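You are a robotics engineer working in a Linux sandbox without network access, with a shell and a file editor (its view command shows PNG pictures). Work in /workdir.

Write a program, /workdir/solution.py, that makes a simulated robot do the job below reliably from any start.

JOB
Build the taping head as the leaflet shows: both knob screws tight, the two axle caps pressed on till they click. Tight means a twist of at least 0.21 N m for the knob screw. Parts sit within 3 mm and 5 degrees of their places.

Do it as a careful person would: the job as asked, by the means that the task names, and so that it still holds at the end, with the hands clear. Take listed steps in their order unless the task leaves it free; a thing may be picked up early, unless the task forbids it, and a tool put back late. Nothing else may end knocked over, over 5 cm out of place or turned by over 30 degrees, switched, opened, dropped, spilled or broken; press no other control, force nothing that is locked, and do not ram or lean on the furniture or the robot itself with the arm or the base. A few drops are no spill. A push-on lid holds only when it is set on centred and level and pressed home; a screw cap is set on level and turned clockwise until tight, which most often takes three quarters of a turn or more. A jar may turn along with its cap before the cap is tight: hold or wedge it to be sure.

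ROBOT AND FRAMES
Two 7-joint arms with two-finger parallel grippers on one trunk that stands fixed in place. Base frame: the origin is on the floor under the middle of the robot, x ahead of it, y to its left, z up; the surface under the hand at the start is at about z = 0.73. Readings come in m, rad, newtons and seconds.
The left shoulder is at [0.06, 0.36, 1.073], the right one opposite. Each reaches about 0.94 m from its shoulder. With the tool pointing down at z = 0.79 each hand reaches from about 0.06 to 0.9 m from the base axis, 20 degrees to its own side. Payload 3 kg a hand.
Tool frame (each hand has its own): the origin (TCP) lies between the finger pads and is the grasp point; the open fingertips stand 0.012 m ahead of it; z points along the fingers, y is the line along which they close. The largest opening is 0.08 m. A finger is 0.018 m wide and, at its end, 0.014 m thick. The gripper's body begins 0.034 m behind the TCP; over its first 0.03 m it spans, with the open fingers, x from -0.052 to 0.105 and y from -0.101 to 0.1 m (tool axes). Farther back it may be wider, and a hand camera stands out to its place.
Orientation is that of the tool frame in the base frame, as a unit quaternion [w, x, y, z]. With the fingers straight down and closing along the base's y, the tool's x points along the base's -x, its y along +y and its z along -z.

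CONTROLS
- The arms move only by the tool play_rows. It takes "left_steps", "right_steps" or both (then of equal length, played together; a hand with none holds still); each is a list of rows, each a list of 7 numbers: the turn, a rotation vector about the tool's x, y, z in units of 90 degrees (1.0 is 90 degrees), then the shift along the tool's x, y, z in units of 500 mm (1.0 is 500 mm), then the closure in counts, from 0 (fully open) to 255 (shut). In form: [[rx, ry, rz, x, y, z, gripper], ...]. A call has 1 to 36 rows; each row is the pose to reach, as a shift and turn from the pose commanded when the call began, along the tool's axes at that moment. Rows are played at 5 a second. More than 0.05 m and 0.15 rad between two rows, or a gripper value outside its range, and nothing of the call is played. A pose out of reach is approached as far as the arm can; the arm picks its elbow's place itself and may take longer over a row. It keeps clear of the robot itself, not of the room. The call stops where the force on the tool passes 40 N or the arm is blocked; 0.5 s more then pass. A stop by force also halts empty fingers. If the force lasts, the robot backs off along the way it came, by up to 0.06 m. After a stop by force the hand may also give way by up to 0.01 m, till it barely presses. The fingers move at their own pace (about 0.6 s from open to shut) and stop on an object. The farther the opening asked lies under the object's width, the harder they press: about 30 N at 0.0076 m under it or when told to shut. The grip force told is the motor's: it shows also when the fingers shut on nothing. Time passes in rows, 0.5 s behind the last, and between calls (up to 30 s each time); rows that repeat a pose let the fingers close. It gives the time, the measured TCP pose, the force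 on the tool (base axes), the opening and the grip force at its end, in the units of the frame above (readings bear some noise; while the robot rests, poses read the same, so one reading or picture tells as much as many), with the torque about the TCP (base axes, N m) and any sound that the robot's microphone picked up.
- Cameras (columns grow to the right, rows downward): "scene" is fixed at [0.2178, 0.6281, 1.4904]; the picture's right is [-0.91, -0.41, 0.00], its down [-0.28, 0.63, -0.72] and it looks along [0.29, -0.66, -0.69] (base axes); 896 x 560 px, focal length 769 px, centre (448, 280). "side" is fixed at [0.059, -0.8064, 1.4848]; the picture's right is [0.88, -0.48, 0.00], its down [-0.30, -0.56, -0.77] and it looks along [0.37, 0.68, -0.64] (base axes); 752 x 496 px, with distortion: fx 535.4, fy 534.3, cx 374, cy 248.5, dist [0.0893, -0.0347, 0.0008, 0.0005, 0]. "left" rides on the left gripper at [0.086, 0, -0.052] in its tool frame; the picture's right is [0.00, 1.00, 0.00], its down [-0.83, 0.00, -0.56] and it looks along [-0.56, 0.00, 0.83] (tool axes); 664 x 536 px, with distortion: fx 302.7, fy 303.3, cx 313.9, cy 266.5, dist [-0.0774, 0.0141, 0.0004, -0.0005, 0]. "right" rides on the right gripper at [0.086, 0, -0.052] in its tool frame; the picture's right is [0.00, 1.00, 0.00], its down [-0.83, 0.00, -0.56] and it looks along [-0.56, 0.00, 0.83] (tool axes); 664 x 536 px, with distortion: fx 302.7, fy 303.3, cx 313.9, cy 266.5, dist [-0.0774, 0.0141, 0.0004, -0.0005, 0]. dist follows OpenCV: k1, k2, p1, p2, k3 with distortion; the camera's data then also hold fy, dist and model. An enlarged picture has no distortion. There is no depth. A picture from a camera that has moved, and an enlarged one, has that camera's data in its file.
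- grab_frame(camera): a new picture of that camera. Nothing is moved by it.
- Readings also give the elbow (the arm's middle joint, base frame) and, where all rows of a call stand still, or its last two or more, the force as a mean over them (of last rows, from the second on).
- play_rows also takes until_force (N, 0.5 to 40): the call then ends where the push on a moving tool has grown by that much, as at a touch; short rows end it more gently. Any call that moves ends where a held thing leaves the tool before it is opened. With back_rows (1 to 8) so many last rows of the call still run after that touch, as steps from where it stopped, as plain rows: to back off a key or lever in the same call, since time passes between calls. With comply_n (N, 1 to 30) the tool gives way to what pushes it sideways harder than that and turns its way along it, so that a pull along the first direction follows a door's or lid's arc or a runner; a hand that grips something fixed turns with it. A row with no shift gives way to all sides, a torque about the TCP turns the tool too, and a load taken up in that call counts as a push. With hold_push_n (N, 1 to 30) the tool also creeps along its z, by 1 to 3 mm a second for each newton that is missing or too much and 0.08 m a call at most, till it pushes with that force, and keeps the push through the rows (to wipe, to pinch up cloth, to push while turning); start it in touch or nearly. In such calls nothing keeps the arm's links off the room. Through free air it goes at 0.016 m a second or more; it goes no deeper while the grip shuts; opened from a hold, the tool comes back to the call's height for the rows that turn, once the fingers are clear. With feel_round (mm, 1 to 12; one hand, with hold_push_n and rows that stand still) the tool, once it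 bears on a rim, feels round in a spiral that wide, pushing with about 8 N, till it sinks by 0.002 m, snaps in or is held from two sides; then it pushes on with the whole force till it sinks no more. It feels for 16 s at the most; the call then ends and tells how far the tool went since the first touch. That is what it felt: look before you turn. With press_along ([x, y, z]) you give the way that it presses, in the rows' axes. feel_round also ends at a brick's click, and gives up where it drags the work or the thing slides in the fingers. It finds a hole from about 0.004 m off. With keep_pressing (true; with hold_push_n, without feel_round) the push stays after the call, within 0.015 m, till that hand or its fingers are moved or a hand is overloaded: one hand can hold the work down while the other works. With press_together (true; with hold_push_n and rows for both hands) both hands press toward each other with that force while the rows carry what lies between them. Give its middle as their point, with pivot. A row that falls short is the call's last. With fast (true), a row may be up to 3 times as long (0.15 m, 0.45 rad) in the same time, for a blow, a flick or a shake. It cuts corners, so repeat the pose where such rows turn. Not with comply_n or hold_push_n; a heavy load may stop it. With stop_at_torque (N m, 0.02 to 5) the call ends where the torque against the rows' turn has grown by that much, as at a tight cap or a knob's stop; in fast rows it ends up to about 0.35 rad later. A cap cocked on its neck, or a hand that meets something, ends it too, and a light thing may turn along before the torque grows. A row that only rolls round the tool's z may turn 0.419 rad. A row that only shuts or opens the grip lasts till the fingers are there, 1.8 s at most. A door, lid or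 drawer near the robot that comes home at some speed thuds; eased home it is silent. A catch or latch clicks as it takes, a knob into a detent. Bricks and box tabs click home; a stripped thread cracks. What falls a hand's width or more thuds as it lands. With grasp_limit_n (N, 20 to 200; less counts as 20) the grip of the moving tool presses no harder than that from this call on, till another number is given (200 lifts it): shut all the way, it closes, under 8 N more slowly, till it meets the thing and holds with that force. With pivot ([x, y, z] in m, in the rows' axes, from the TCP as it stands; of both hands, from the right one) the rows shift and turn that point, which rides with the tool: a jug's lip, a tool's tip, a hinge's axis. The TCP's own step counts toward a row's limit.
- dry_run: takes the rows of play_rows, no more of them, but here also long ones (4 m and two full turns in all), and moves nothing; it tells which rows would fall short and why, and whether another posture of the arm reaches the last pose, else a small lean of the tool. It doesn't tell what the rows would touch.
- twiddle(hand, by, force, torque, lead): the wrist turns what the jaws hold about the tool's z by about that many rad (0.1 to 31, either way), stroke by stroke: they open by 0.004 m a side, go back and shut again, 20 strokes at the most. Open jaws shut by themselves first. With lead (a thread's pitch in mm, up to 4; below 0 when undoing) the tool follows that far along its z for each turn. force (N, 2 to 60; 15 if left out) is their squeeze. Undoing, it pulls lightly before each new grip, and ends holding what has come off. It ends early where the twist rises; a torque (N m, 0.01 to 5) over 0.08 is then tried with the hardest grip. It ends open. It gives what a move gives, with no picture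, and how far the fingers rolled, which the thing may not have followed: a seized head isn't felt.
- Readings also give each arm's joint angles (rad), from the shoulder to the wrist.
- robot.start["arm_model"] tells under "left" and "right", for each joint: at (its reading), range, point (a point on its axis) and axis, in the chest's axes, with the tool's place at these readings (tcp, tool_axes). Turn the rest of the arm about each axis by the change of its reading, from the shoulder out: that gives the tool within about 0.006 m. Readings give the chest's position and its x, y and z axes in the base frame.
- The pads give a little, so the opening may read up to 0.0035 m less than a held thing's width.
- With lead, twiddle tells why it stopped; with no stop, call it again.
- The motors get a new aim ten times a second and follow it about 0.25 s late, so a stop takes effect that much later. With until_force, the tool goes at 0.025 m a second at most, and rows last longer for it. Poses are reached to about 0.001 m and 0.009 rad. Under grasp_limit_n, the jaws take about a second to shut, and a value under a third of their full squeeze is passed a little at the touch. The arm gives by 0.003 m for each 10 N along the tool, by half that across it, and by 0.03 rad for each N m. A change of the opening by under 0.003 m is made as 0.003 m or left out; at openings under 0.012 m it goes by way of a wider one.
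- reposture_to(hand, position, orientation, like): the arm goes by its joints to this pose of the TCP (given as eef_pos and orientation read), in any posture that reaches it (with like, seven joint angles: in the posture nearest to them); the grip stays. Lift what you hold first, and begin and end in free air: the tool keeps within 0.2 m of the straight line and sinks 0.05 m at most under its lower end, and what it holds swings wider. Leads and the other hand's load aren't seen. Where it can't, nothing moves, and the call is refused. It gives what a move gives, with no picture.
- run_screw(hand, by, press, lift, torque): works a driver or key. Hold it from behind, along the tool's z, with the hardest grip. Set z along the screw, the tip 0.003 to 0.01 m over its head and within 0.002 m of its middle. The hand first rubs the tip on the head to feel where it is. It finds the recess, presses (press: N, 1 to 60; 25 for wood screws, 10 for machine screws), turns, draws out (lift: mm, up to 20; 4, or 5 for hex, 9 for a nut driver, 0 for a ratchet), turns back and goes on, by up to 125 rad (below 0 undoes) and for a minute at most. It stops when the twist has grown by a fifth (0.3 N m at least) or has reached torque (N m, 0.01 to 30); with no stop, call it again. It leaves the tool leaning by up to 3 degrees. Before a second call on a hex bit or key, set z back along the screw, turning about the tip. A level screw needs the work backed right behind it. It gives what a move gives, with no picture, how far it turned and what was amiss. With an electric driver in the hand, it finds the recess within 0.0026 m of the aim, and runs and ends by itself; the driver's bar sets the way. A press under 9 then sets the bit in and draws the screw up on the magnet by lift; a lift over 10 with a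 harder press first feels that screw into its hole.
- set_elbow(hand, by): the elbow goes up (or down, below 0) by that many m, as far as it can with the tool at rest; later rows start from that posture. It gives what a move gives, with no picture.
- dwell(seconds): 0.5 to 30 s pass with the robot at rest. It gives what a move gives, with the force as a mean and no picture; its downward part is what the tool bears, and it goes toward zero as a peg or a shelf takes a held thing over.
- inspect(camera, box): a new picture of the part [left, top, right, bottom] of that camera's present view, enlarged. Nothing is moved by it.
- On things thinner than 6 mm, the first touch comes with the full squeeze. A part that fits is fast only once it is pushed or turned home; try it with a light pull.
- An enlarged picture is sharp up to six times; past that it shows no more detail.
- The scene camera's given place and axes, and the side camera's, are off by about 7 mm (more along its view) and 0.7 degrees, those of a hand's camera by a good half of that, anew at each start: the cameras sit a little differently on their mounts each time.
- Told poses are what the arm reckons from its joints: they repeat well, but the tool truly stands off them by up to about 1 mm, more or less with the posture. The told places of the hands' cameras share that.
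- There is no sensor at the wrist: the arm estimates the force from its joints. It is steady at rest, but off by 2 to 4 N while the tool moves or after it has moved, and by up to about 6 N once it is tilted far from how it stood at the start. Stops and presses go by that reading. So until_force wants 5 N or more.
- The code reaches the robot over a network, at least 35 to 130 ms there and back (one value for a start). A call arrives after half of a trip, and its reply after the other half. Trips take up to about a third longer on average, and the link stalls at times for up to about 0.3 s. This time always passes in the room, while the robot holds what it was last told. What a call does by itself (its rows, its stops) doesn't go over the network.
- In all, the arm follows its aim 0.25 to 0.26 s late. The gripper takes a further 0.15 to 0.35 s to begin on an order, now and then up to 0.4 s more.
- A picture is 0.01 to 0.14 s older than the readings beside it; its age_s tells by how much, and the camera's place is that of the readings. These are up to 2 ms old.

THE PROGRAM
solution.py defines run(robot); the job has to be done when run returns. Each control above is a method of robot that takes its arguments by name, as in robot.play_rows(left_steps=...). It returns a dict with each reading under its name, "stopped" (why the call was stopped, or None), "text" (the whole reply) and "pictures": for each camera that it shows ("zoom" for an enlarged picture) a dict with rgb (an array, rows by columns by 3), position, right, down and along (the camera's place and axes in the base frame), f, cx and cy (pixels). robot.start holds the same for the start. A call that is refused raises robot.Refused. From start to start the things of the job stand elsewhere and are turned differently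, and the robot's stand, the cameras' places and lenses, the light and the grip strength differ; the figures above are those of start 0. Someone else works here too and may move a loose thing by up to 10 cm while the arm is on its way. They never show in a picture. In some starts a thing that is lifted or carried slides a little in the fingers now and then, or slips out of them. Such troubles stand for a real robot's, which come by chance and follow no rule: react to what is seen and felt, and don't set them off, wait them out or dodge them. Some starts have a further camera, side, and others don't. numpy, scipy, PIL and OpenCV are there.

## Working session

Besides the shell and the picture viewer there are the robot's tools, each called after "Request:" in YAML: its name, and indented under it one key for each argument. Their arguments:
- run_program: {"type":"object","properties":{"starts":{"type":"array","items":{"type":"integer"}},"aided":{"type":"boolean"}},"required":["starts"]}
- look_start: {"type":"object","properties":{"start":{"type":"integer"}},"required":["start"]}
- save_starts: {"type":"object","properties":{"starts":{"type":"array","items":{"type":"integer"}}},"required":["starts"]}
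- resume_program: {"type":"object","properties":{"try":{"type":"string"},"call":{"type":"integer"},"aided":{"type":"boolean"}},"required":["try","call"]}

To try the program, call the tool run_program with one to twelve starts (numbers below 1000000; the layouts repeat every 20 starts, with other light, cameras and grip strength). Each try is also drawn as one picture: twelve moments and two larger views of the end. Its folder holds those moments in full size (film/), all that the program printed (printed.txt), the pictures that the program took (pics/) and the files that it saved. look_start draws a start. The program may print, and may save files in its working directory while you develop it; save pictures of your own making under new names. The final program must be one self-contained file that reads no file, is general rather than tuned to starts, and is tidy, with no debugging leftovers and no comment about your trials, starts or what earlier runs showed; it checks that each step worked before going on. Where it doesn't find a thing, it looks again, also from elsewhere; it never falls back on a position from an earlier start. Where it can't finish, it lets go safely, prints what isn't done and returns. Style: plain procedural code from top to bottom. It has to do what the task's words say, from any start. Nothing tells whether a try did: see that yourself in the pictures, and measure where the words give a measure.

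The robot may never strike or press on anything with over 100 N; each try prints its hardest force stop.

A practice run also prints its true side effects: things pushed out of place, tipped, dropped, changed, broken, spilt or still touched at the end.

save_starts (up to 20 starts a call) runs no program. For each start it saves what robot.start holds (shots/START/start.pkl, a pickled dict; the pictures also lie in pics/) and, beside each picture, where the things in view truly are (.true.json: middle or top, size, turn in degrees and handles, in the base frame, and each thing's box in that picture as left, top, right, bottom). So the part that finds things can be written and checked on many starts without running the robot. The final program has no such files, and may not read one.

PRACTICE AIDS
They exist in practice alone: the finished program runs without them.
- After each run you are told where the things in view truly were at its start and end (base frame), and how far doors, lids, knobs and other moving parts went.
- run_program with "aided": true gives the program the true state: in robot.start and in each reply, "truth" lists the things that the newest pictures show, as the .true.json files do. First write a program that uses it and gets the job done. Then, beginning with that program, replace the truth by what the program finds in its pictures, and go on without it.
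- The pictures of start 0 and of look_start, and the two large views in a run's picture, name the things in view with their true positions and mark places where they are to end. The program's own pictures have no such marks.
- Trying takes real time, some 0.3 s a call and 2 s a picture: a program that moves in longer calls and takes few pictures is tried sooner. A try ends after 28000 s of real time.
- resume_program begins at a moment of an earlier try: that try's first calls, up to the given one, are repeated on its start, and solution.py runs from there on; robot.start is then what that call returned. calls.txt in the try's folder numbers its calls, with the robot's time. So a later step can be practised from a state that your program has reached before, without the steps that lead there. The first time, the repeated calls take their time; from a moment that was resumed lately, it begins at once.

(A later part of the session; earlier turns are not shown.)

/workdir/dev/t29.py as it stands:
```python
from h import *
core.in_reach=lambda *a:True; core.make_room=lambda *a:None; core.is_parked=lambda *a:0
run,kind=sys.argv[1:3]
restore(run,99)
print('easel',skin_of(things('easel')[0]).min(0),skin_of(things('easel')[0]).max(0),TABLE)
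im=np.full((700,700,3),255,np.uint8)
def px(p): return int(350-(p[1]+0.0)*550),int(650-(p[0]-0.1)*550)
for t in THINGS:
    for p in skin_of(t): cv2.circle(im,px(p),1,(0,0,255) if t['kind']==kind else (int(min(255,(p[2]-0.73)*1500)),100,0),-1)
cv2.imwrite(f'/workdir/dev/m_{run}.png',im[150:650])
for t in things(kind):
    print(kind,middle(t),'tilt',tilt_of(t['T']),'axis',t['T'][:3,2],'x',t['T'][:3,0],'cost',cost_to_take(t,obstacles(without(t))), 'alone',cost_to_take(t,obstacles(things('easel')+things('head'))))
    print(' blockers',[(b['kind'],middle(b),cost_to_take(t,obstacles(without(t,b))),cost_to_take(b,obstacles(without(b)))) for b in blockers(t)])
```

Request:
run_program:
  starts: [125,126,127,128,129,130,131,132,133,134,135,142]
  aided: true

```text
start 125: the program ran to its end; ended at 1414 s after 798 calls; force stops 0; side effects: none; picture: runs/026_start125/film.png
truly, at the start (base frame, m): head frame middle [0.56, -0.11, 0.778], turned 87.0 degrees; spacer sleeve middle [0.567, 0.215, 0.764], turned -45.0 degrees; spacer sleeve middle [0.472, 0.141, 0.764], turned 78.0 degrees; guide roller middle [0.399, -0.222, 0.763], turned -106.0 degrees; guide roller middle [0.415, -0.133, 0.763], turned -122.0 degrees; guide roller middle [0.548, 0.075, 0.763], turned 122.0 degrees; wiper roller middle [0.543, 0.135, 0.763], turned -56.0 degrees; press roller middle [0.643, 0.054, 0.758], turned 76.0 degrees; flanged bush middle [0.44, 0.249, 0.739], turned -101.0 degrees; flanged bush middle [0.459, 0.076, 0.739], turned -57.0 degrees; tape chute middle [0.539, 0.315, 0.763], turned 135.0 degrees; cover plate middle [0.457, -0.408, 0.746], turned -102.0 degrees; knob screw middle [0.701, -0.243, 0.74], turned 12.0 degrees; knob screw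 middle [0.706, -0.438, 0.74], turned 77.0 degrees; axle cap middle [0.608, -0.272, 0.738], turned 174.0 degrees; axle cap middle [0.669, -0.475, 0.738], turned 69.0 degrees
truly, at the end (base frame, m): head frame middle [0.559, -0.11, 0.778], turned 87.0 degrees; spacer sleeve middle [0.516, -0.01, 0.777], turned -64.0 degrees; spacer sleeve middle [0.603, -0.21, 0.777], turned 45.0 degrees; guide roller middle [0.562, -0.166, 0.776], turned 26.0 degrees; guide roller middle [0.515, -0.12, 0.776], turned -98.0 degrees; guide roller middle [0.513, -0.196, 0.776], turned 103.0 degrees; wiper roller middle [0.601, -0.021, 0.776], turned -98.0 degrees; press roller middle [0.551, -0.066, 0.777], turned 53.0 degrees; flanged bush middle [0.551, -0.066, 0.752], turned -91.0 degrees; flanged bush middle [0.551, -0.066, 0.801], turned -53.0 degrees; tape chute middle [0.604, -0.114, 0.776], turned 87.0 degrees; cover plate middle [0.56, -0.11, 0.826], turned 87.0 degrees; knob screw middle [0.602, -0.21, 0.821], turned 80.0 degrees; knob screw middle [0.516, -0.01, 0.821], turned 178.0 degrees; axle cap middle [0.601, -0.02, 0.825], turned 121.0 degrees; axle cap middle [0.551, -0.066, 0.825], turned 155.0 degrees

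start 126: the program ran to its end; ended at 1529 s after 849 calls; force stops 1, the hardest at 40 N; side effects: none; picture: runs/026_start126/film.png
truly, at the start (base frame, m): head frame middle [0.408, -0.049, 0.778], turned -90.0 degrees; spacer sleeve middle [0.565, -0.075, 0.764], turned -133.0 degrees; spacer sleeve middle [0.426, 0.397, 0.764], turned -134.0 degrees; guide roller middle [0.509, 0.227, 0.763], turned -2.0 degrees; guide roller middle [0.551, 0.212, 0.763], turned -93.0 degrees; guide roller middle [0.258, -0.03, 0.763], turned 103.0 degrees; wiper roller middle [0.402, 0.127, 0.763], turned 178.0 degrees; press roller middle [0.292, -0.095, 0.758], turned 174.0 degrees; flanged bush middle [0.46, 0.108, 0.739], turned 127.0 degrees; flanged bush middle [0.356, 0.239, 0.739], turned -128.0 degrees; tape chute middle [0.32, 0.127, 0.763], turned -147.0 degrees; cover plate middle [0.287, -0.312, 0.746], turned -90.0 degrees; knob screw middle [0.469, -0.443, 0.74], turned 26.0 degrees; knob screw middle [0.439, -0.191, 0.74], turned -165.0 degrees; axle cap middle [0.224, -0.167, 0.738], turned -47.0 degrees; axle cap middle [0.557, 0.0, 0.738], turned 114.0 degrees
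truly, at the end (base frame, m): head frame middle [0.412, -0.049, 0.778], turned -93.0 degrees; spacer sleeve middle [0.454, -0.15, 0.777], turned 120.0 degrees; spacer sleeve middle [0.37, 0.052, 0.777], turned 164.0 degrees; guide roller middle [0.457, -0.04, 0.776], turned -51.0 degrees; guide roller middle [0.46, 0.037, 0.776], turned -146.0 degrees; guide roller middle [0.41, 0.007, 0.776], turned -176.0 degrees; wiper roller middle [0.369, -0.138, 0.776], turned 131.0 degrees; press roller middle [0.42, -0.093, 0.777], turned 98.0 degrees; flanged bush middle [0.42, -0.093, 0.752], turned 153.0 degrees; flanged bush middle [0.419, -0.094, 0.801], turned -87.0 degrees; tape chute middle [0.368, -0.044, 0.776], turned -93.0 degrees; cover plate middle [0.412, -0.049, 0.826], turned -93.0 degrees; knob screw middle [0.454, -0.15, 0.821], turned 125.0 degrees; knob screw middle [0.37, 0.052, 0.821], turned 148.0 degrees; axle cap middle [0.42, -0.093, 0.825], turned -27.0 degrees; axle cap middle [0.557, 0.0, 0.738], turned 114.0 degrees
Stopped: no way was found to take the axle cap to its place.
Not fitted: axle cap

start 127: the program ran to its end; ended at 1333 s after 755 calls; force stops 0; side effects: none; picture: runs/026_start127/film.png
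truly, at the start (base frame, m): head frame middle [0.489, -0.042, 0.778], turned -18.0 degrees; spacer sleeve middle [0.29, 0.155, 0.764], turned 88.0 degrees; spacer sleeve middle [0.503, 0.257, 0.764], turned -4.0 degrees; guide roller middle [0.359, 0.378, 0.763], turned 115.0 degrees; guide roller middle [0.428, 0.204, 0.763], turned 111.0 degrees; guide roller middle [0.342, 0.195, 0.763], turned 99.0 degrees; wiper roller middle [0.572, 0.281, 0.763], turned 48.0 degrees; press roller middle [0.557, 0.115, 0.758], turned 25.0 degrees; flanged bush middle [0.321, -0.072, 0.739], turned -65.0 degrees; flanged bush middle [0.333, 0.144, 0.739], turned -88.0 degrees; tape chute middle [0.403, 0.129, 0.763], turned 129.0 degrees; cover plate middle [0.383, -0.408, 0.746], turned 104.0 degrees; knob screw middle [0.593, -0.286, 0.74], turned 136.0 degrees; knob screw middle [0.591, -0.381, 0.74], turned -160.0 degrees; axle cap middle [0.584, -0.203, 0.738], turned -63.0 degrees; axle cap middle [0.323, -0.177, 0.738], turned 113.0 degrees
truly, at the end (base frame, m): head frame middle [0.488, -0.042, 0.778], turned -18.0 degrees; spacer sleeve middle [0.38, -0.058, 0.777], turned 63.0 degrees; spacer sleeve middle [0.597, -0.027, 0.777], turned 4.0 degrees; guide roller middle [0.433, -0.031, 0.776], turned 43.0 degrees; guide roller middle [0.417, 0.024, 0.776], turned 114.0 degrees; guide roller middle [0.49, 0.003, 0.776], turned 83.0 degrees; wiper roller middle [0.564, -0.107, 0.776], turned -5.0 degrees; press roller middle [0.534, -0.046, 0.777], turned 58.0 degrees; flanged bush middle [0.534, -0.046, 0.752], turned -28.0 degrees; flanged bush middle [0.534, -0.046, 0.801], turned -40.0 degrees; tape chute middle [0.473, -0.084, 0.776], turned -18.0 degrees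; cover plate middle [0.489, -0.043, 0.826], turned -18.0 degrees; knob screw middle [0.596, -0.027, 0.821], turned 150.0 degrees; knob screw middle [0.381, -0.058, 0.821], turned -4.0 degrees; axle cap middle [0.533, -0.046, 0.825], turned -83.0 degrees; axle cap middle [0.564, -0.107, 0.825], turned 111.0 degrees

start 128: the program ran to its end; ended at 1574 s after 912 calls; force stops 1, the hardest at 40 N; side effects: none; picture: runs/026_start128/film.png
truly, at the start (base frame, m): head frame middle [0.382, -0.18, 0.778], turned -87.0 degrees; spacer sleeve middle [0.467, 0.078, 0.764], turned -73.0 degrees; spacer sleeve middle [0.516, 0.025, 0.764], turned -171.0 degrees; guide roller middle [0.51, -0.26, 0.763], turned 22.0 degrees; guide roller middle [0.598, 0.15, 0.763], turned -156.0 degrees; guide roller middle [0.529, -0.159, 0.763], turned -42.0 degrees; wiper roller middle [0.32, 0.221, 0.763], turned 1.0 degrees; press roller middle [0.306, 0.037, 0.758], turned 2.0 degrees; flanged bush middle [0.435, 0.014, 0.739], turned 37.0 degrees; flanged bush middle [0.241, 0.115, 0.739], turned -81.0 degrees; tape chute middle [0.269, -0.037, 0.763], turned 79.0 degrees; cover plate middle [0.306, -0.54, 0.746], turned 94.0 degrees; knob screw middle [0.423, -0.471, 0.74], turned -13.0 degrees; knob screw middle [0.555, -0.474, 0.74], turned -76.0 degrees; axle cap middle [0.522, -0.405, 0.738], turned 39.0 degrees; axle cap middle [0.277, -0.219, 0.738], turned 115.0 degrees
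truly, at the end (base frame, m): head frame middle [0.368, -0.179, 0.778], turned -88.0 degrees; spacer sleeve middle [0.318, -0.082, 0.777], turned -75.0 degrees; spacer sleeve middle [0.419, -0.275, 0.777], turned 179.0 degrees; guide roller middle [0.412, -0.165, 0.776], turned 35.0 degrees; guide roller middle [0.361, -0.123, 0.776], turned 10.0 degrees; guide roller middle [0.408, -0.09, 0.776], turned -32.0 degrees; wiper roller middle [0.333, -0.272, 0.776], turned 9.0 degrees; press roller middle [0.379, -0.222, 0.777], turned 12.0 degrees; flanged bush middle [0.38, -0.223, 0.752], turned 116.0 degrees; flanged bush middle [0.379, -0.222, 0.801], turned -107.0 degrees; tape chute middle [0.323, -0.178, 0.776], turned -89.0 degrees; cover plate middle [0.368, -0.179, 0.826], turned -89.0 degrees; knob screw middle [0.317, -0.082, 0.821], turned 129.0 degrees; knob screw middle [0.419, -0.275, 0.821], turned 53.0 degrees; axle cap middle [0.333, -0.272, 0.825], turned 57.0 degrees; axle cap middle [0.379, -0.222, 0.825], turned -159.0 degrees

start 129: the program ran to its end; ended at 1267 s after 743 calls; force stops 0; side effects: none; picture: runs/026_start129/film.png
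truly, at the start (base frame, m): head frame middle [0.577, -0.087, 0.778], turned -81.0 degrees; spacer sleeve middle [0.601, 0.127, 0.764], turned 52.0 degrees; spacer sleeve middle [0.339, 0.028, 0.764], turned -180.0 degrees; guide roller middle [0.329, 0.173, 0.763], turned -75.0 degrees; guide roller middle [0.461, 0.033, 0.763], turned 83.0 degrees; guide roller middle [0.512, 0.186, 0.763], turned -81.0 degrees; wiper roller middle [0.5, 0.099, 0.763], turned 162.0 degrees; press roller middle [0.381, 0.29, 0.758], turned 44.0 degrees; flanged bush middle [0.403, -0.05, 0.739], turned -73.0 degrees; flanged bush middle [0.384, 0.144, 0.739], turned -104.0 degrees; tape chute middle [0.389, -0.152, 0.763], turned 90.0 degrees; cover plate middle [0.419, -0.411, 0.746], turned -107.0 degrees; knob screw middle [0.602, -0.256, 0.74], turned 107.0 degrees; knob screw middle [0.6, -0.519, 0.74], turned -16.0 degrees; axle cap middle [0.372, -0.23, 0.738], turned -45.0 degrees; axle cap middle [0.648, -0.361, 0.738], turned -118.0 degrees
truly, at the end (base frame, m): head frame middle [0.576, -0.088, 0.778], turned -81.0 degrees; spacer sleeve middle [0.639, -0.176, 0.777], turned 68.0 degrees; spacer sleeve middle [0.513, 0.001, 0.777], turned 167.0 degrees; guide roller middle [0.562, -0.033, 0.776], turned -76.0 degrees; guide roller middle [0.618, -0.069, 0.776], turned 77.0 degrees; guide roller middle [0.604, 0.006, 0.776], turned -92.0 degrees; wiper roller middle [0.554, -0.185, 0.776], turned 131.0 degrees; press roller middle [0.593, -0.129, 0.777], turned -63.0 degrees; flanged bush middle [0.593, -0.129, 0.752], turned -82.0 degrees; flanged bush middle [0.593, -0.129, 0.801], turned 168.0 degrees; tape chute middle [0.532, -0.093, 0.776], turned -81.0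 degrees; cover plate middle [0.576, -0.088, 0.826], turned -81.0 degrees; knob screw middle [0.513, 0.001, 0.821], turned 135.0 degrees; knob screw middle [0.639, -0.177, 0.821], turned 136.0 degrees; axle cap middle [0.593, -0.129, 0.825], turned -30.0 degrees; axle cap middle [0.554, -0.185, 0.826], turned -88.0 degrees

start 130: the program ran to its end; ended at 1417 s after 850 calls; force stops 0; side effects: none; picture: runs/026_start130/film.png
truly, at the start (base frame, m): head frame middle [0.423, -0.146, 0.778], turned -85.0 degrees; spacer sleeve middle [0.378, 0.161, 0.764], turned 172.0 degrees; spacer sleeve middle [0.514, 0.077, 0.764], turned 46.0 degrees; guide roller middle [0.44, 0.031, 0.763], turned 13.0 degrees; guide roller middle [0.577, -0.003, 0.763], turned 96.0 degrees; guide roller middle [0.316, 0.173, 0.763], turned 40.0 degrees; wiper roller middle [0.372, 0.027, 0.763], turned -32.0 degrees; press roller middle [0.47, 0.158, 0.758], turned 115.0 degrees; flanged bush middle [0.279, -0.158, 0.739], turned -159.0 degrees; flanged bush middle [0.312, 0.014, 0.739], turned -56.0 degrees; tape chute middle [0.496, 0.239, 0.763], turned -143.0 degrees; cover plate middle [0.347, -0.42, 0.746], turned -90.0 degrees; knob screw middle [0.551, -0.212, 0.74], turned -158.0 degrees; knob screw middle [0.488, -0.336, 0.74], turned 124.0 degrees; axle cap middle [0.615, -0.441, 0.738], turned -12.0 degrees; axle cap middle [0.603, -0.38, 0.738], turned -36.0 degrees
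truly, at the end (base frame, m): head frame middle [0.423, -0.147, 0.778], turned -85.0 degrees; spacer sleeve middle [0.479, -0.24, 0.777], turned 158.0 degrees; spacer sleeve middle [0.366, -0.053, 0.777], turned 28.0 degrees; guide roller middle [0.412, -0.092, 0.776], turned 32.0 degrees; guide roller middle [0.457, -0.055, 0.776], turned 129.0 degrees; guide roller middle [0.466, -0.131, 0.776], turned 27.0 degrees; wiper roller middle [0.393, -0.241, 0.776], turned -47.0 degrees; press roller middle [0.436, -0.19, 0.777], turned 44.0 degrees; flanged bush middle [0.437, -0.19, 0.752], turned -148.0 degrees; flanged bush middle [0.436, -0.189, 0.801], turned -149.0 degrees; tape chute middle [0.378, -0.149, 0.776], turned -85.0 degrees; cover plate middle [0.423, -0.147, 0.826], turned -85.0 degrees; knob screw middle [0.479, -0.24, 0.821], turned -19.0 degrees; knob screw middle [0.366, -0.053, 0.821], turned 178.0 degrees; axle cap middle [0.437, -0.189, 0.825], turned 36.0 degrees; axle cap middle [0.393, -0.242, 0.825], turned -42.0 degrees

start 131: the program ran to its end; ended at 1439 s after 855 calls; force stops 0; side effects: none; picture: runs/026_start131/film.png
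truly, at the start (base frame, m): head frame middle [0.503, -0.069, 0.778], turned 90.0 degrees; spacer sleeve middle [0.639, 0.373, 0.764], turned -95.0 degrees; spacer sleeve middle [0.674, 0.198, 0.764], turned 110.0 degrees; guide roller middle [0.596, 0.14, 0.763], turned 13.0 degrees; guide roller middle [0.423, 0.263, 0.763], turned -63.0 degrees; guide roller middle [0.697, 0.252, 0.763], turned 146.0 degrees; wiper roller middle [0.654, -0.026, 0.763], turned -62.0 degrees; press roller middle [0.407, 0.318, 0.758], turned 179.0 degrees; flanged bush middle [0.383, -0.019, 0.739], turned 6.0 degrees; flanged bush middle [0.474, 0.093, 0.739], turned -76.0 degrees; tape chute middle [0.378, 0.047, 0.763], turned -40.0 degrees; cover plate middle [0.411, -0.368, 0.746], turned -95.0 degrees; knob screw middle [0.641, -0.146, 0.74], turned -13.0 degrees; knob screw middle [0.414, -0.126, 0.74], turned 5.0 degrees; axle cap middle [0.659, -0.303, 0.738], turned 40.0 degrees; axle cap middle [0.673, -0.439, 0.738], turned -34.0 degrees
truly, at the end (base frame, m): head frame middle [0.502, -0.069, 0.778], turned 90.0 degrees; spacer sleeve middle [0.55, -0.167, 0.777], turned -154.0 degrees; spacer sleeve middle [0.455, 0.029, 0.777], turned 91.0 degrees; guide roller middle [0.508, -0.125, 0.776], turned -9.0 degrees; guide roller middle [0.46, -0.157, 0.776], turned -97.0 degrees; guide roller middle [0.458, -0.081, 0.776], turned 131.0 degrees; wiper roller middle [0.541, 0.023, 0.776], turned -109.0 degrees; press roller middle [0.492, -0.025, 0.777], turned 145.0 degrees; flanged bush middle [0.492, -0.025, 0.752], turned -7.0 degrees; flanged bush middle [0.492, -0.025, 0.801], turned -42.0 degrees; tape chute middle [0.547, -0.071, 0.776], turned 90.0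 degrees; cover plate middle [0.502, -0.069, 0.826], turned 90.0 degrees; knob screw middle [0.55, -0.167, 0.821], turned 125.0 degrees; knob screw middle [0.455, 0.029, 0.821], turned 6.0 degrees; axle cap middle [0.54, 0.023, 0.825], turned 126.0 degrees; axle cap middle [0.492, -0.025, 0.825], turned 18.0 degrees

start 132: the program ran to its end; ended at 1428 s after 780 calls; force stops 0; side effects: none; picture: runs/026_start132/film.png
truly, at the start (base frame, m): head frame middle [0.528, -0.037, 0.778], turned -89.0 degrees; spacer sleeve middle [0.393, 0.146, 0.764], turned 116.0 degrees; spacer sleeve middle [0.502, 0.215, 0.764], turned 82.0 degrees; guide roller middle [0.394, -0.003, 0.763], turned 79.0 degrees; guide roller middle [0.673, -0.055, 0.763], turned -41.0 degrees; guide roller middle [0.459, 0.377, 0.763], turned 107.0 degrees; wiper roller middle [0.426, 0.047, 0.763], turned -89.0 degrees; press roller middle [0.619, 0.251, 0.758], turned 103.0 degrees; flanged bush middle [0.783, 0.254, 0.739], turned -178.0 degrees; flanged bush middle [0.432, 0.214, 0.739], turned -90.0 degrees; tape chute middle [0.553, 0.169, 0.763], turned 2.0 degrees; cover plate middle [0.509, -0.305, 0.746], turned -90.0 degrees; knob screw middle [0.664, -0.171, 0.74], turned -69.0 degrees; knob screw middle [0.654, -0.406, 0.74], turned 39.0 degrees; axle cap middle [0.391, -0.206, 0.738], turned 57.0 degrees; axle cap middle [0.407, -0.16, 0.738], turned 34.0 degrees
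truly, at the end (base frame, m): head frame middle [0.527, -0.037, 0.778], turned -89.0 degrees; spacer sleeve middle [0.477, 0.059, 0.777], turned 115.0 degrees; spacer sleeve middle [0.577, -0.134, 0.777], turned 57.0 degrees; guide roller middle [0.567, 0.052, 0.776], turned 126.0 degrees; guide roller middle [0.52, 0.018, 0.776], turned 36.0 degrees; guide roller middle [0.571, -0.025, 0.776], turned 59.0 degrees; wiper roller middle [0.492, -0.131, 0.776], turned -25.0 degrees; press roller middle [0.539, -0.081, 0.777], turned 85.0 degrees; flanged bush middle [0.539, -0.081, 0.752], turned 135.0 degrees; flanged bush middle [0.539, -0.081, 0.801], turned -61.0 degrees; tape chute middle [0.483, -0.036, 0.776], turned -89.0 degrees; cover plate middle [0.527, -0.038, 0.826], turned -89.0 degrees; knob screw middle [0.477, 0.059, 0.821], turned -103.0 degrees; knob screw middle [0.578, -0.134, 0.821], turned 168.0 degrees; axle cap middle [0.539, -0.081, 0.825], turned 63.0 degrees; axle cap middle [0.492, -0.13, 0.825], turned 48.0 degrees

start 133: the program ran to its end; ended at 1419 s after 833 calls; force stops 0; side effects: none; picture: runs/026_start133/film.png
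truly, at the start (base frame, m): head frame middle [0.571, 0.061, 0.778], turned -76.0 degrees; spacer sleeve middle [0.367, 0.326, 0.764], turned -62.0 degrees; spacer sleeve middle [0.608, 0.432, 0.764], turned 16.0 degrees; guide roller middle [0.348, 0.003, 0.763], turned -87.0 degrees; guide roller middle [0.405, 0.394, 0.763], turned -152.0 degrees; guide roller middle [0.449, 0.22, 0.763], turned -150.0 degrees; wiper roller middle [0.527, 0.262, 0.763], turned 136.0 degrees; press roller middle [0.429, 0.132, 0.758], turned 148.0 degrees; flanged bush middle [0.36, 0.064, 0.739], turned 159.0 degrees; flanged bush middle [0.376, 0.236, 0.739], turned -113.0 degrees; tape chute middle [0.442, 0.325, 0.763], turned 125.0 degrees; cover plate middle [0.411, -0.251, 0.746], turned 97.0 degrees; knob screw middle [0.609, -0.279, 0.74], turned -142.0 degrees; knob screw middle [0.524, -0.13, 0.74], turned 75.0 degrees; axle cap middle [0.605, -0.199, 0.738], turned -158.0 degrees; axle cap middle [0.599, -0.148, 0.738], turned -91.0 degrees
truly, at the end (base frame, m): head frame middle [0.569, 0.06, 0.778], turned -76.0 degrees; spacer sleeve middle [0.64, -0.023, 0.777], turned -151.0 degrees; spacer sleeve middle [0.499, 0.143, 0.777], turned -14.0 degrees; guide roller middle [0.589, 0.155, 0.776], turned -95.0 degrees; guide roller middle [0.609, 0.082, 0.776], turned 170.0 degrees; guide roller middle [0.55, 0.112, 0.776], turned 47.0 degrees; wiper roller middle [0.555, -0.038, 0.776], turned 100.0 degrees; press roller middle [0.59, 0.02, 0.777], turned -119.0 degrees; flanged bush middle [0.59, 0.02, 0.752], turned -161.0 degrees; flanged bush middle [0.59, 0.02, 0.801], turned -83.0 degrees; tape chute middle [0.526, 0.051, 0.776], turned -76.0 degrees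; cover plate middle [0.57, 0.06, 0.826], turned -76.0 degrees; knob screw middle [0.499, 0.143, 0.821], turned -16.0 degrees; knob screw middle [0.64, -0.023, 0.821], turned 79.0 degrees; axle cap middle [0.59, 0.02, 0.825], turned -133.0 degrees; axle cap middle [0.555, -0.039, 0.825], turned -79.0 degrees

start 134: the program ran to its end; ended at 1460 s after 829 calls; force stops 0; side effects: none; picture: runs/026_start134/film.png
truly, at the start (base frame, m): head frame middle [0.549, -0.153, 0.778], turned -90.0 degrees; spacer sleeve middle [0.406, 0.277, 0.764], turned -140.0 degrees; spacer sleeve middle [0.513, 0.231, 0.764], turned 170.0 degrees; guide roller middle [0.451, 0.114, 0.763], turned 47.0 degrees; guide roller middle [0.386, -0.075, 0.763], turned -30.0 degrees; guide roller middle [0.584, 0.0, 0.763], turned -22.0 degrees; wiper roller middle [0.397, 0.174, 0.763], turned 29.0 degrees; press roller middle [0.584, 0.231, 0.758], turned -102.0 degrees; flanged bush middle [0.438, -0.125, 0.739], turned 61.0 degrees; flanged bush middle [0.492, 0.173, 0.739], turned -86.0 degrees; tape chute middle [0.589, 0.064, 0.763], turned 32.0 degrees; cover plate middle [0.461, -0.437, 0.746], turned 94.0 degrees; knob screw middle [0.398, -0.216, 0.74], turned 86.0 degrees; knob screw middle [0.652, -0.573, 0.74], turned -43.0 degrees; axle cap middle [0.436, -0.274, 0.738], turned 22.0 degrees; axle cap middle [0.643, -0.185, 0.738], turned -52.0 degrees
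truly, at the end (base frame, m): head frame middle [0.549, -0.151, 0.778], turned -94.0 degrees; spacer sleeve middle [0.509, -0.05, 0.777], turned -165.0 degrees; spacer sleeve middle [0.59, -0.253, 0.777], turned 78.0 degrees; guide roller middle [0.598, -0.066, 0.776], turned 40.0 degrees; guide roller middle [0.594, -0.142, 0.776], turned -30.0 degrees; guide roller middle [0.547, -0.095, 0.776], turned 6.0 degrees; wiper roller middle [0.504, -0.24, 0.776], turned -6.0 degrees; press roller middle [0.556, -0.196, 0.777], turned 142.0 degrees; flanged bush middle [0.556, -0.196, 0.752], turned -43.0 degrees; flanged bush middle [0.556, -0.196, 0.801], turned -26.0 degrees; tape chute middle [0.504, -0.146, 0.776], turned -94.0 degrees; cover plate middle [0.549, -0.151, 0.826], turned -94.0 degrees; knob screw middle [0.509, -0.05, 0.821], turned -173.0 degrees; knob screw middle [0.59, -0.253, 0.821], turned -41.0 degrees; axle cap middle [0.556, -0.196, 0.825], turned 11.0 degrees; axle cap middle [0.504, -0.24, 0.825], turned 33.0 degrees

start 135: the program ran to its end; ended at 1715 s after 1056 calls; force stops 0; side effects: none; picture: runs/026_start135/film.png
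truly, at the start (base frame, m): head frame middle [0.391, 0.03, 0.778], turned -178.0 degrees; spacer sleeve middle [0.295, 0.175, 0.764], turned 88.0 degrees; spacer sleeve middle [0.499, 0.219, 0.764], turned 91.0 degrees; guide roller middle [0.259, -0.131, 0.763], turned -91.0 degrees; guide roller middle [0.248, 0.268, 0.763], turned -49.0 degrees; guide roller middle [0.402, 0.195, 0.763], turned 103.0 degrees; wiper roller middle [0.53, 0.317, 0.763], turned 53.0 degrees; press roller middle [0.361, 0.421, 0.758], turned 136.0 degrees; flanged bush middle [0.429, -0.111, 0.739], turned 132.0 degrees; flanged bush middle [0.353, 0.147, 0.739], turned -69.0 degrees; tape chute middle [0.655, 0.266, 0.763], turned 81.0 degrees; cover plate middle [0.317, -0.286, 0.746], turned -93.0 degrees; knob screw middle [0.575, -0.31, 0.74], turned 64.0 degrees; knob screw middle [0.554, -0.268, 0.74], turned -17.0 degrees; axle cap middle [0.452, -0.16, 0.738], turned -174.0 degrees; axle cap middle [0.306, -0.134, 0.738], turned 113.0 degrees
truly, at the end (base frame, m): head frame middle [0.39, 0.03, 0.778], turned -178.0 degrees; spacer sleeve middle [0.294, -0.021, 0.777], turned 27.0 degrees; spacer sleeve middle [0.487, 0.081, 0.777], turned 70.0 degrees; guide roller middle [0.404, -0.014, 0.776], turned -59.0 degrees; guide roller middle [0.446, 0.038, 0.776], turned 104.0 degrees; guide roller middle [0.48, -0.009, 0.776], turned 89.0 degrees; wiper roller middle [0.297, 0.065, 0.776], turned 40.0 degrees; press roller middle [0.347, 0.018, 0.777], turned 68.0 degrees; flanged bush middle [0.346, 0.019, 0.752], turned 100.0 degrees; flanged bush middle [0.347, 0.018, 0.801], turned -112.0 degrees; tape chute middle [0.391, 0.074, 0.776], turned -178.0 degrees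; cover plate middle [0.39, 0.03, 0.826], turned -178.0 degrees; knob screw middle [0.294, -0.021, 0.821], turned -156.0 degrees; knob screw middle [0.487, 0.081, 0.821], turned 148.0 degrees; axle cap middle [0.347, 0.018, 0.825], turned 157.0 degrees; axle cap middle [0.475, 0.109, 0.738], turned -51.0 degrees
Stopped: no way was found to take the axle cap to its place.
Not fitted: axle cap

start 142: the program ran to its end; ended at 1564 s after 934 calls; force stops 1, the hardest at 41 N; side effects: none; picture: runs/026_start142/film.png
truly, at the start (base frame, m): head frame middle [0.401, -0.082, 0.778], turned -87.0 degrees; spacer sleeve middle [0.511, -0.221, 0.764], turned -172.0 degrees; spacer sleeve middle [0.56, 0.13, 0.764], turned -13.0 degrees; guide roller middle [0.41, 0.148, 0.763], turned -124.0 degrees; guide roller middle [0.539, -0.021, 0.763], turned -128.0 degrees; guide roller middle [0.254, 0.141, 0.763], turned -73.0 degrees; wiper roller middle [0.265, 0.228, 0.763], turned -46.0 degrees; press roller middle [0.466, 0.238, 0.758], turned 113.0 degrees; flanged bush middle [0.482, 0.104, 0.739], turned 131.0 degrees; flanged bush middle [0.288, 0.091, 0.739], turned -80.0 degrees; tape chute middle [0.267, -0.051, 0.763], turned -104.0 degrees; cover plate middle [0.311, -0.401, 0.746], turned -97.0 degrees; knob screw middle [0.539, -0.16, 0.74], turned 59.0 degrees; knob screw middle [0.438, -0.267, 0.74], turned -169.0 degrees; axle cap middle [0.522, -0.31, 0.738], turned -166.0 degrees; axle cap middle [0.411, -0.552, 0.738], turned -36.0 degrees
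truly, at the end (base frame, m): head frame middle [0.4, -0.082, 0.778], turned -87.0 degrees; spacer sleeve middle [0.453, -0.177, 0.777], turned 152.0 degrees; spacer sleeve middle [0.346, 0.013, 0.777], turned -39.0 degrees; guide roller middle [0.437, 0.008, 0.776], turned -128.0 degrees; guide roller middle [0.443, -0.068, 0.776], turned -74.0 degrees; guide roller middle [0.391, -0.027, 0.776], turned -94.0 degrees; wiper roller middle [0.368, -0.176, 0.776], turned 174.0 degrees; press roller middle [0.413, -0.125, 0.777], turned 105.0 degrees; flanged bush middle [0.413, -0.125, 0.752], turned -165.0 degrees; flanged bush middle [0.413, -0.125, 0.801], turned -56.0 degrees; tape chute middle [0.356, -0.083, 0.776], turned 94.0 degrees; cover plate middle [0.4, -0.082, 0.826], turned -86.0 degrees; knob screw middle [0.346, 0.013, 0.821], turned 145.0 degrees; knob screw middle [0.454, -0.177, 0.821], turned -78.0 degrees; axle cap middle [0.413, -0.125, 0.825], turned -131.0 degrees; axle cap middle [0.368, -0.176, 0.825], turned 38.0 degrees
```

```bash
cd /workdir/dev; python t29.py 026_start126 cap; python t29.py 026_start135 cap; grep -E "passed its limit|leant" ../runs/026*/log.txt | cut -c1-200; for s in 126 135; do tac ../runs/026_start$s/log.txt | sed '/===== step/q' | tac | grep -E "truly|FORCED|< tip|< take|next_move|dry|< put" | cut -c1-200 | tail -8; grep DROPS ../runs/026_start$s/log.txt; done; python - <<'E'
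import cv2,numpy as np
cv2.imwrite('/workdir/dev/v.png',np.hstack([cv2.imread(f'/workdir/dev/m_026_start{s}.png') for s in (126,135)]))
E
```

```text
easel [ 0.612 -0.175  0.729] [0.775 0.238 0.99 ] {'area': array([[ 0.243, -0.507],
       [ 0.632,  0.573]])}
cap [ 0.555 -0.002  0.738] tilt 0.005241107245097758 axis [-0.  0.  1.] x [ 0.997 -0.079  0.   ] cost inf alone inf
 blockers []
easel [ 0.607 -0.267  0.728] [0.766 0.146 0.99 ] {'area': array([[ 0.266, -0.599],
       [ 0.627,  0.481]])}
cap [0.474 0.107 0.738] tilt 0.01095751935480009 axis [-0.  0.  1.] x [0.994 0.106 0.   ] cost inf alone inf
 blockers []
../runs/026_start126/log.txt:[812 1346s]  play_rows {'until_force': 10} | stopped in row 9 (right hand): the force on the tool passed its limit at 40 N (the readings are from after the stop); the comm
../runs/026_start128/log.txt:[726 1059s]  play_rows {'until_force': 10} | stopped in row 9 (right hand): the force on the tool passed its limit at 40 N (the readings are from after the stop); the comm
../runs/026_start142/log.txt:[454 637s]   play_rows {} | stopped in row 1 (right hand): the force on the tool passed its limit at 41 N (the readings are from after the stop); the commanded pose is now
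[0 0s] DROPS {0: (0.0, 0.092), 2: 0.89, 3: 0.28, 5: (0.0, 0.031)}
[1006 1620s] FORCED DROP cap
[1017 1636s]     truly [([0.347, 0.018, 0.825], 0), ([0.276, -0.102, 0.738], 180)]
[1023 1659s]  dry left left hand would fall short: row 4, 6 (row 4: the arm would meet the other arm; short by 0.019 m and 0.052 rad; no clear posture reaches the last pose from here;
[1025 1659s] < next_move = (cap@[ 0.275 -0.102  0.738], left, [ 0.2758 -0.106   0.7468]y-79t45.0, ([0.6179 0.4615 0.75  ]y0t75.0, [0.6189 0.4576 0.75  ]y30t75.0, [0.6218 0.4548 0.75  ]y60t75.0, [0.625
[1036 1679s] < take = True cpu0.5
[1040 1683s] < put = None cpu0.1
[1051 1700s]      truly [([0.347, 0.018, 0.825], 0), ([0.475, 0.109, 0.738], 0)]
[1054 1709s]  < tip_frame = False cpu0.0
[0 0s] DROPS {0: 0.57, 6: (0.0, 0.045), 10: 0.35, 13: 0.45, 14: 0.3}
```

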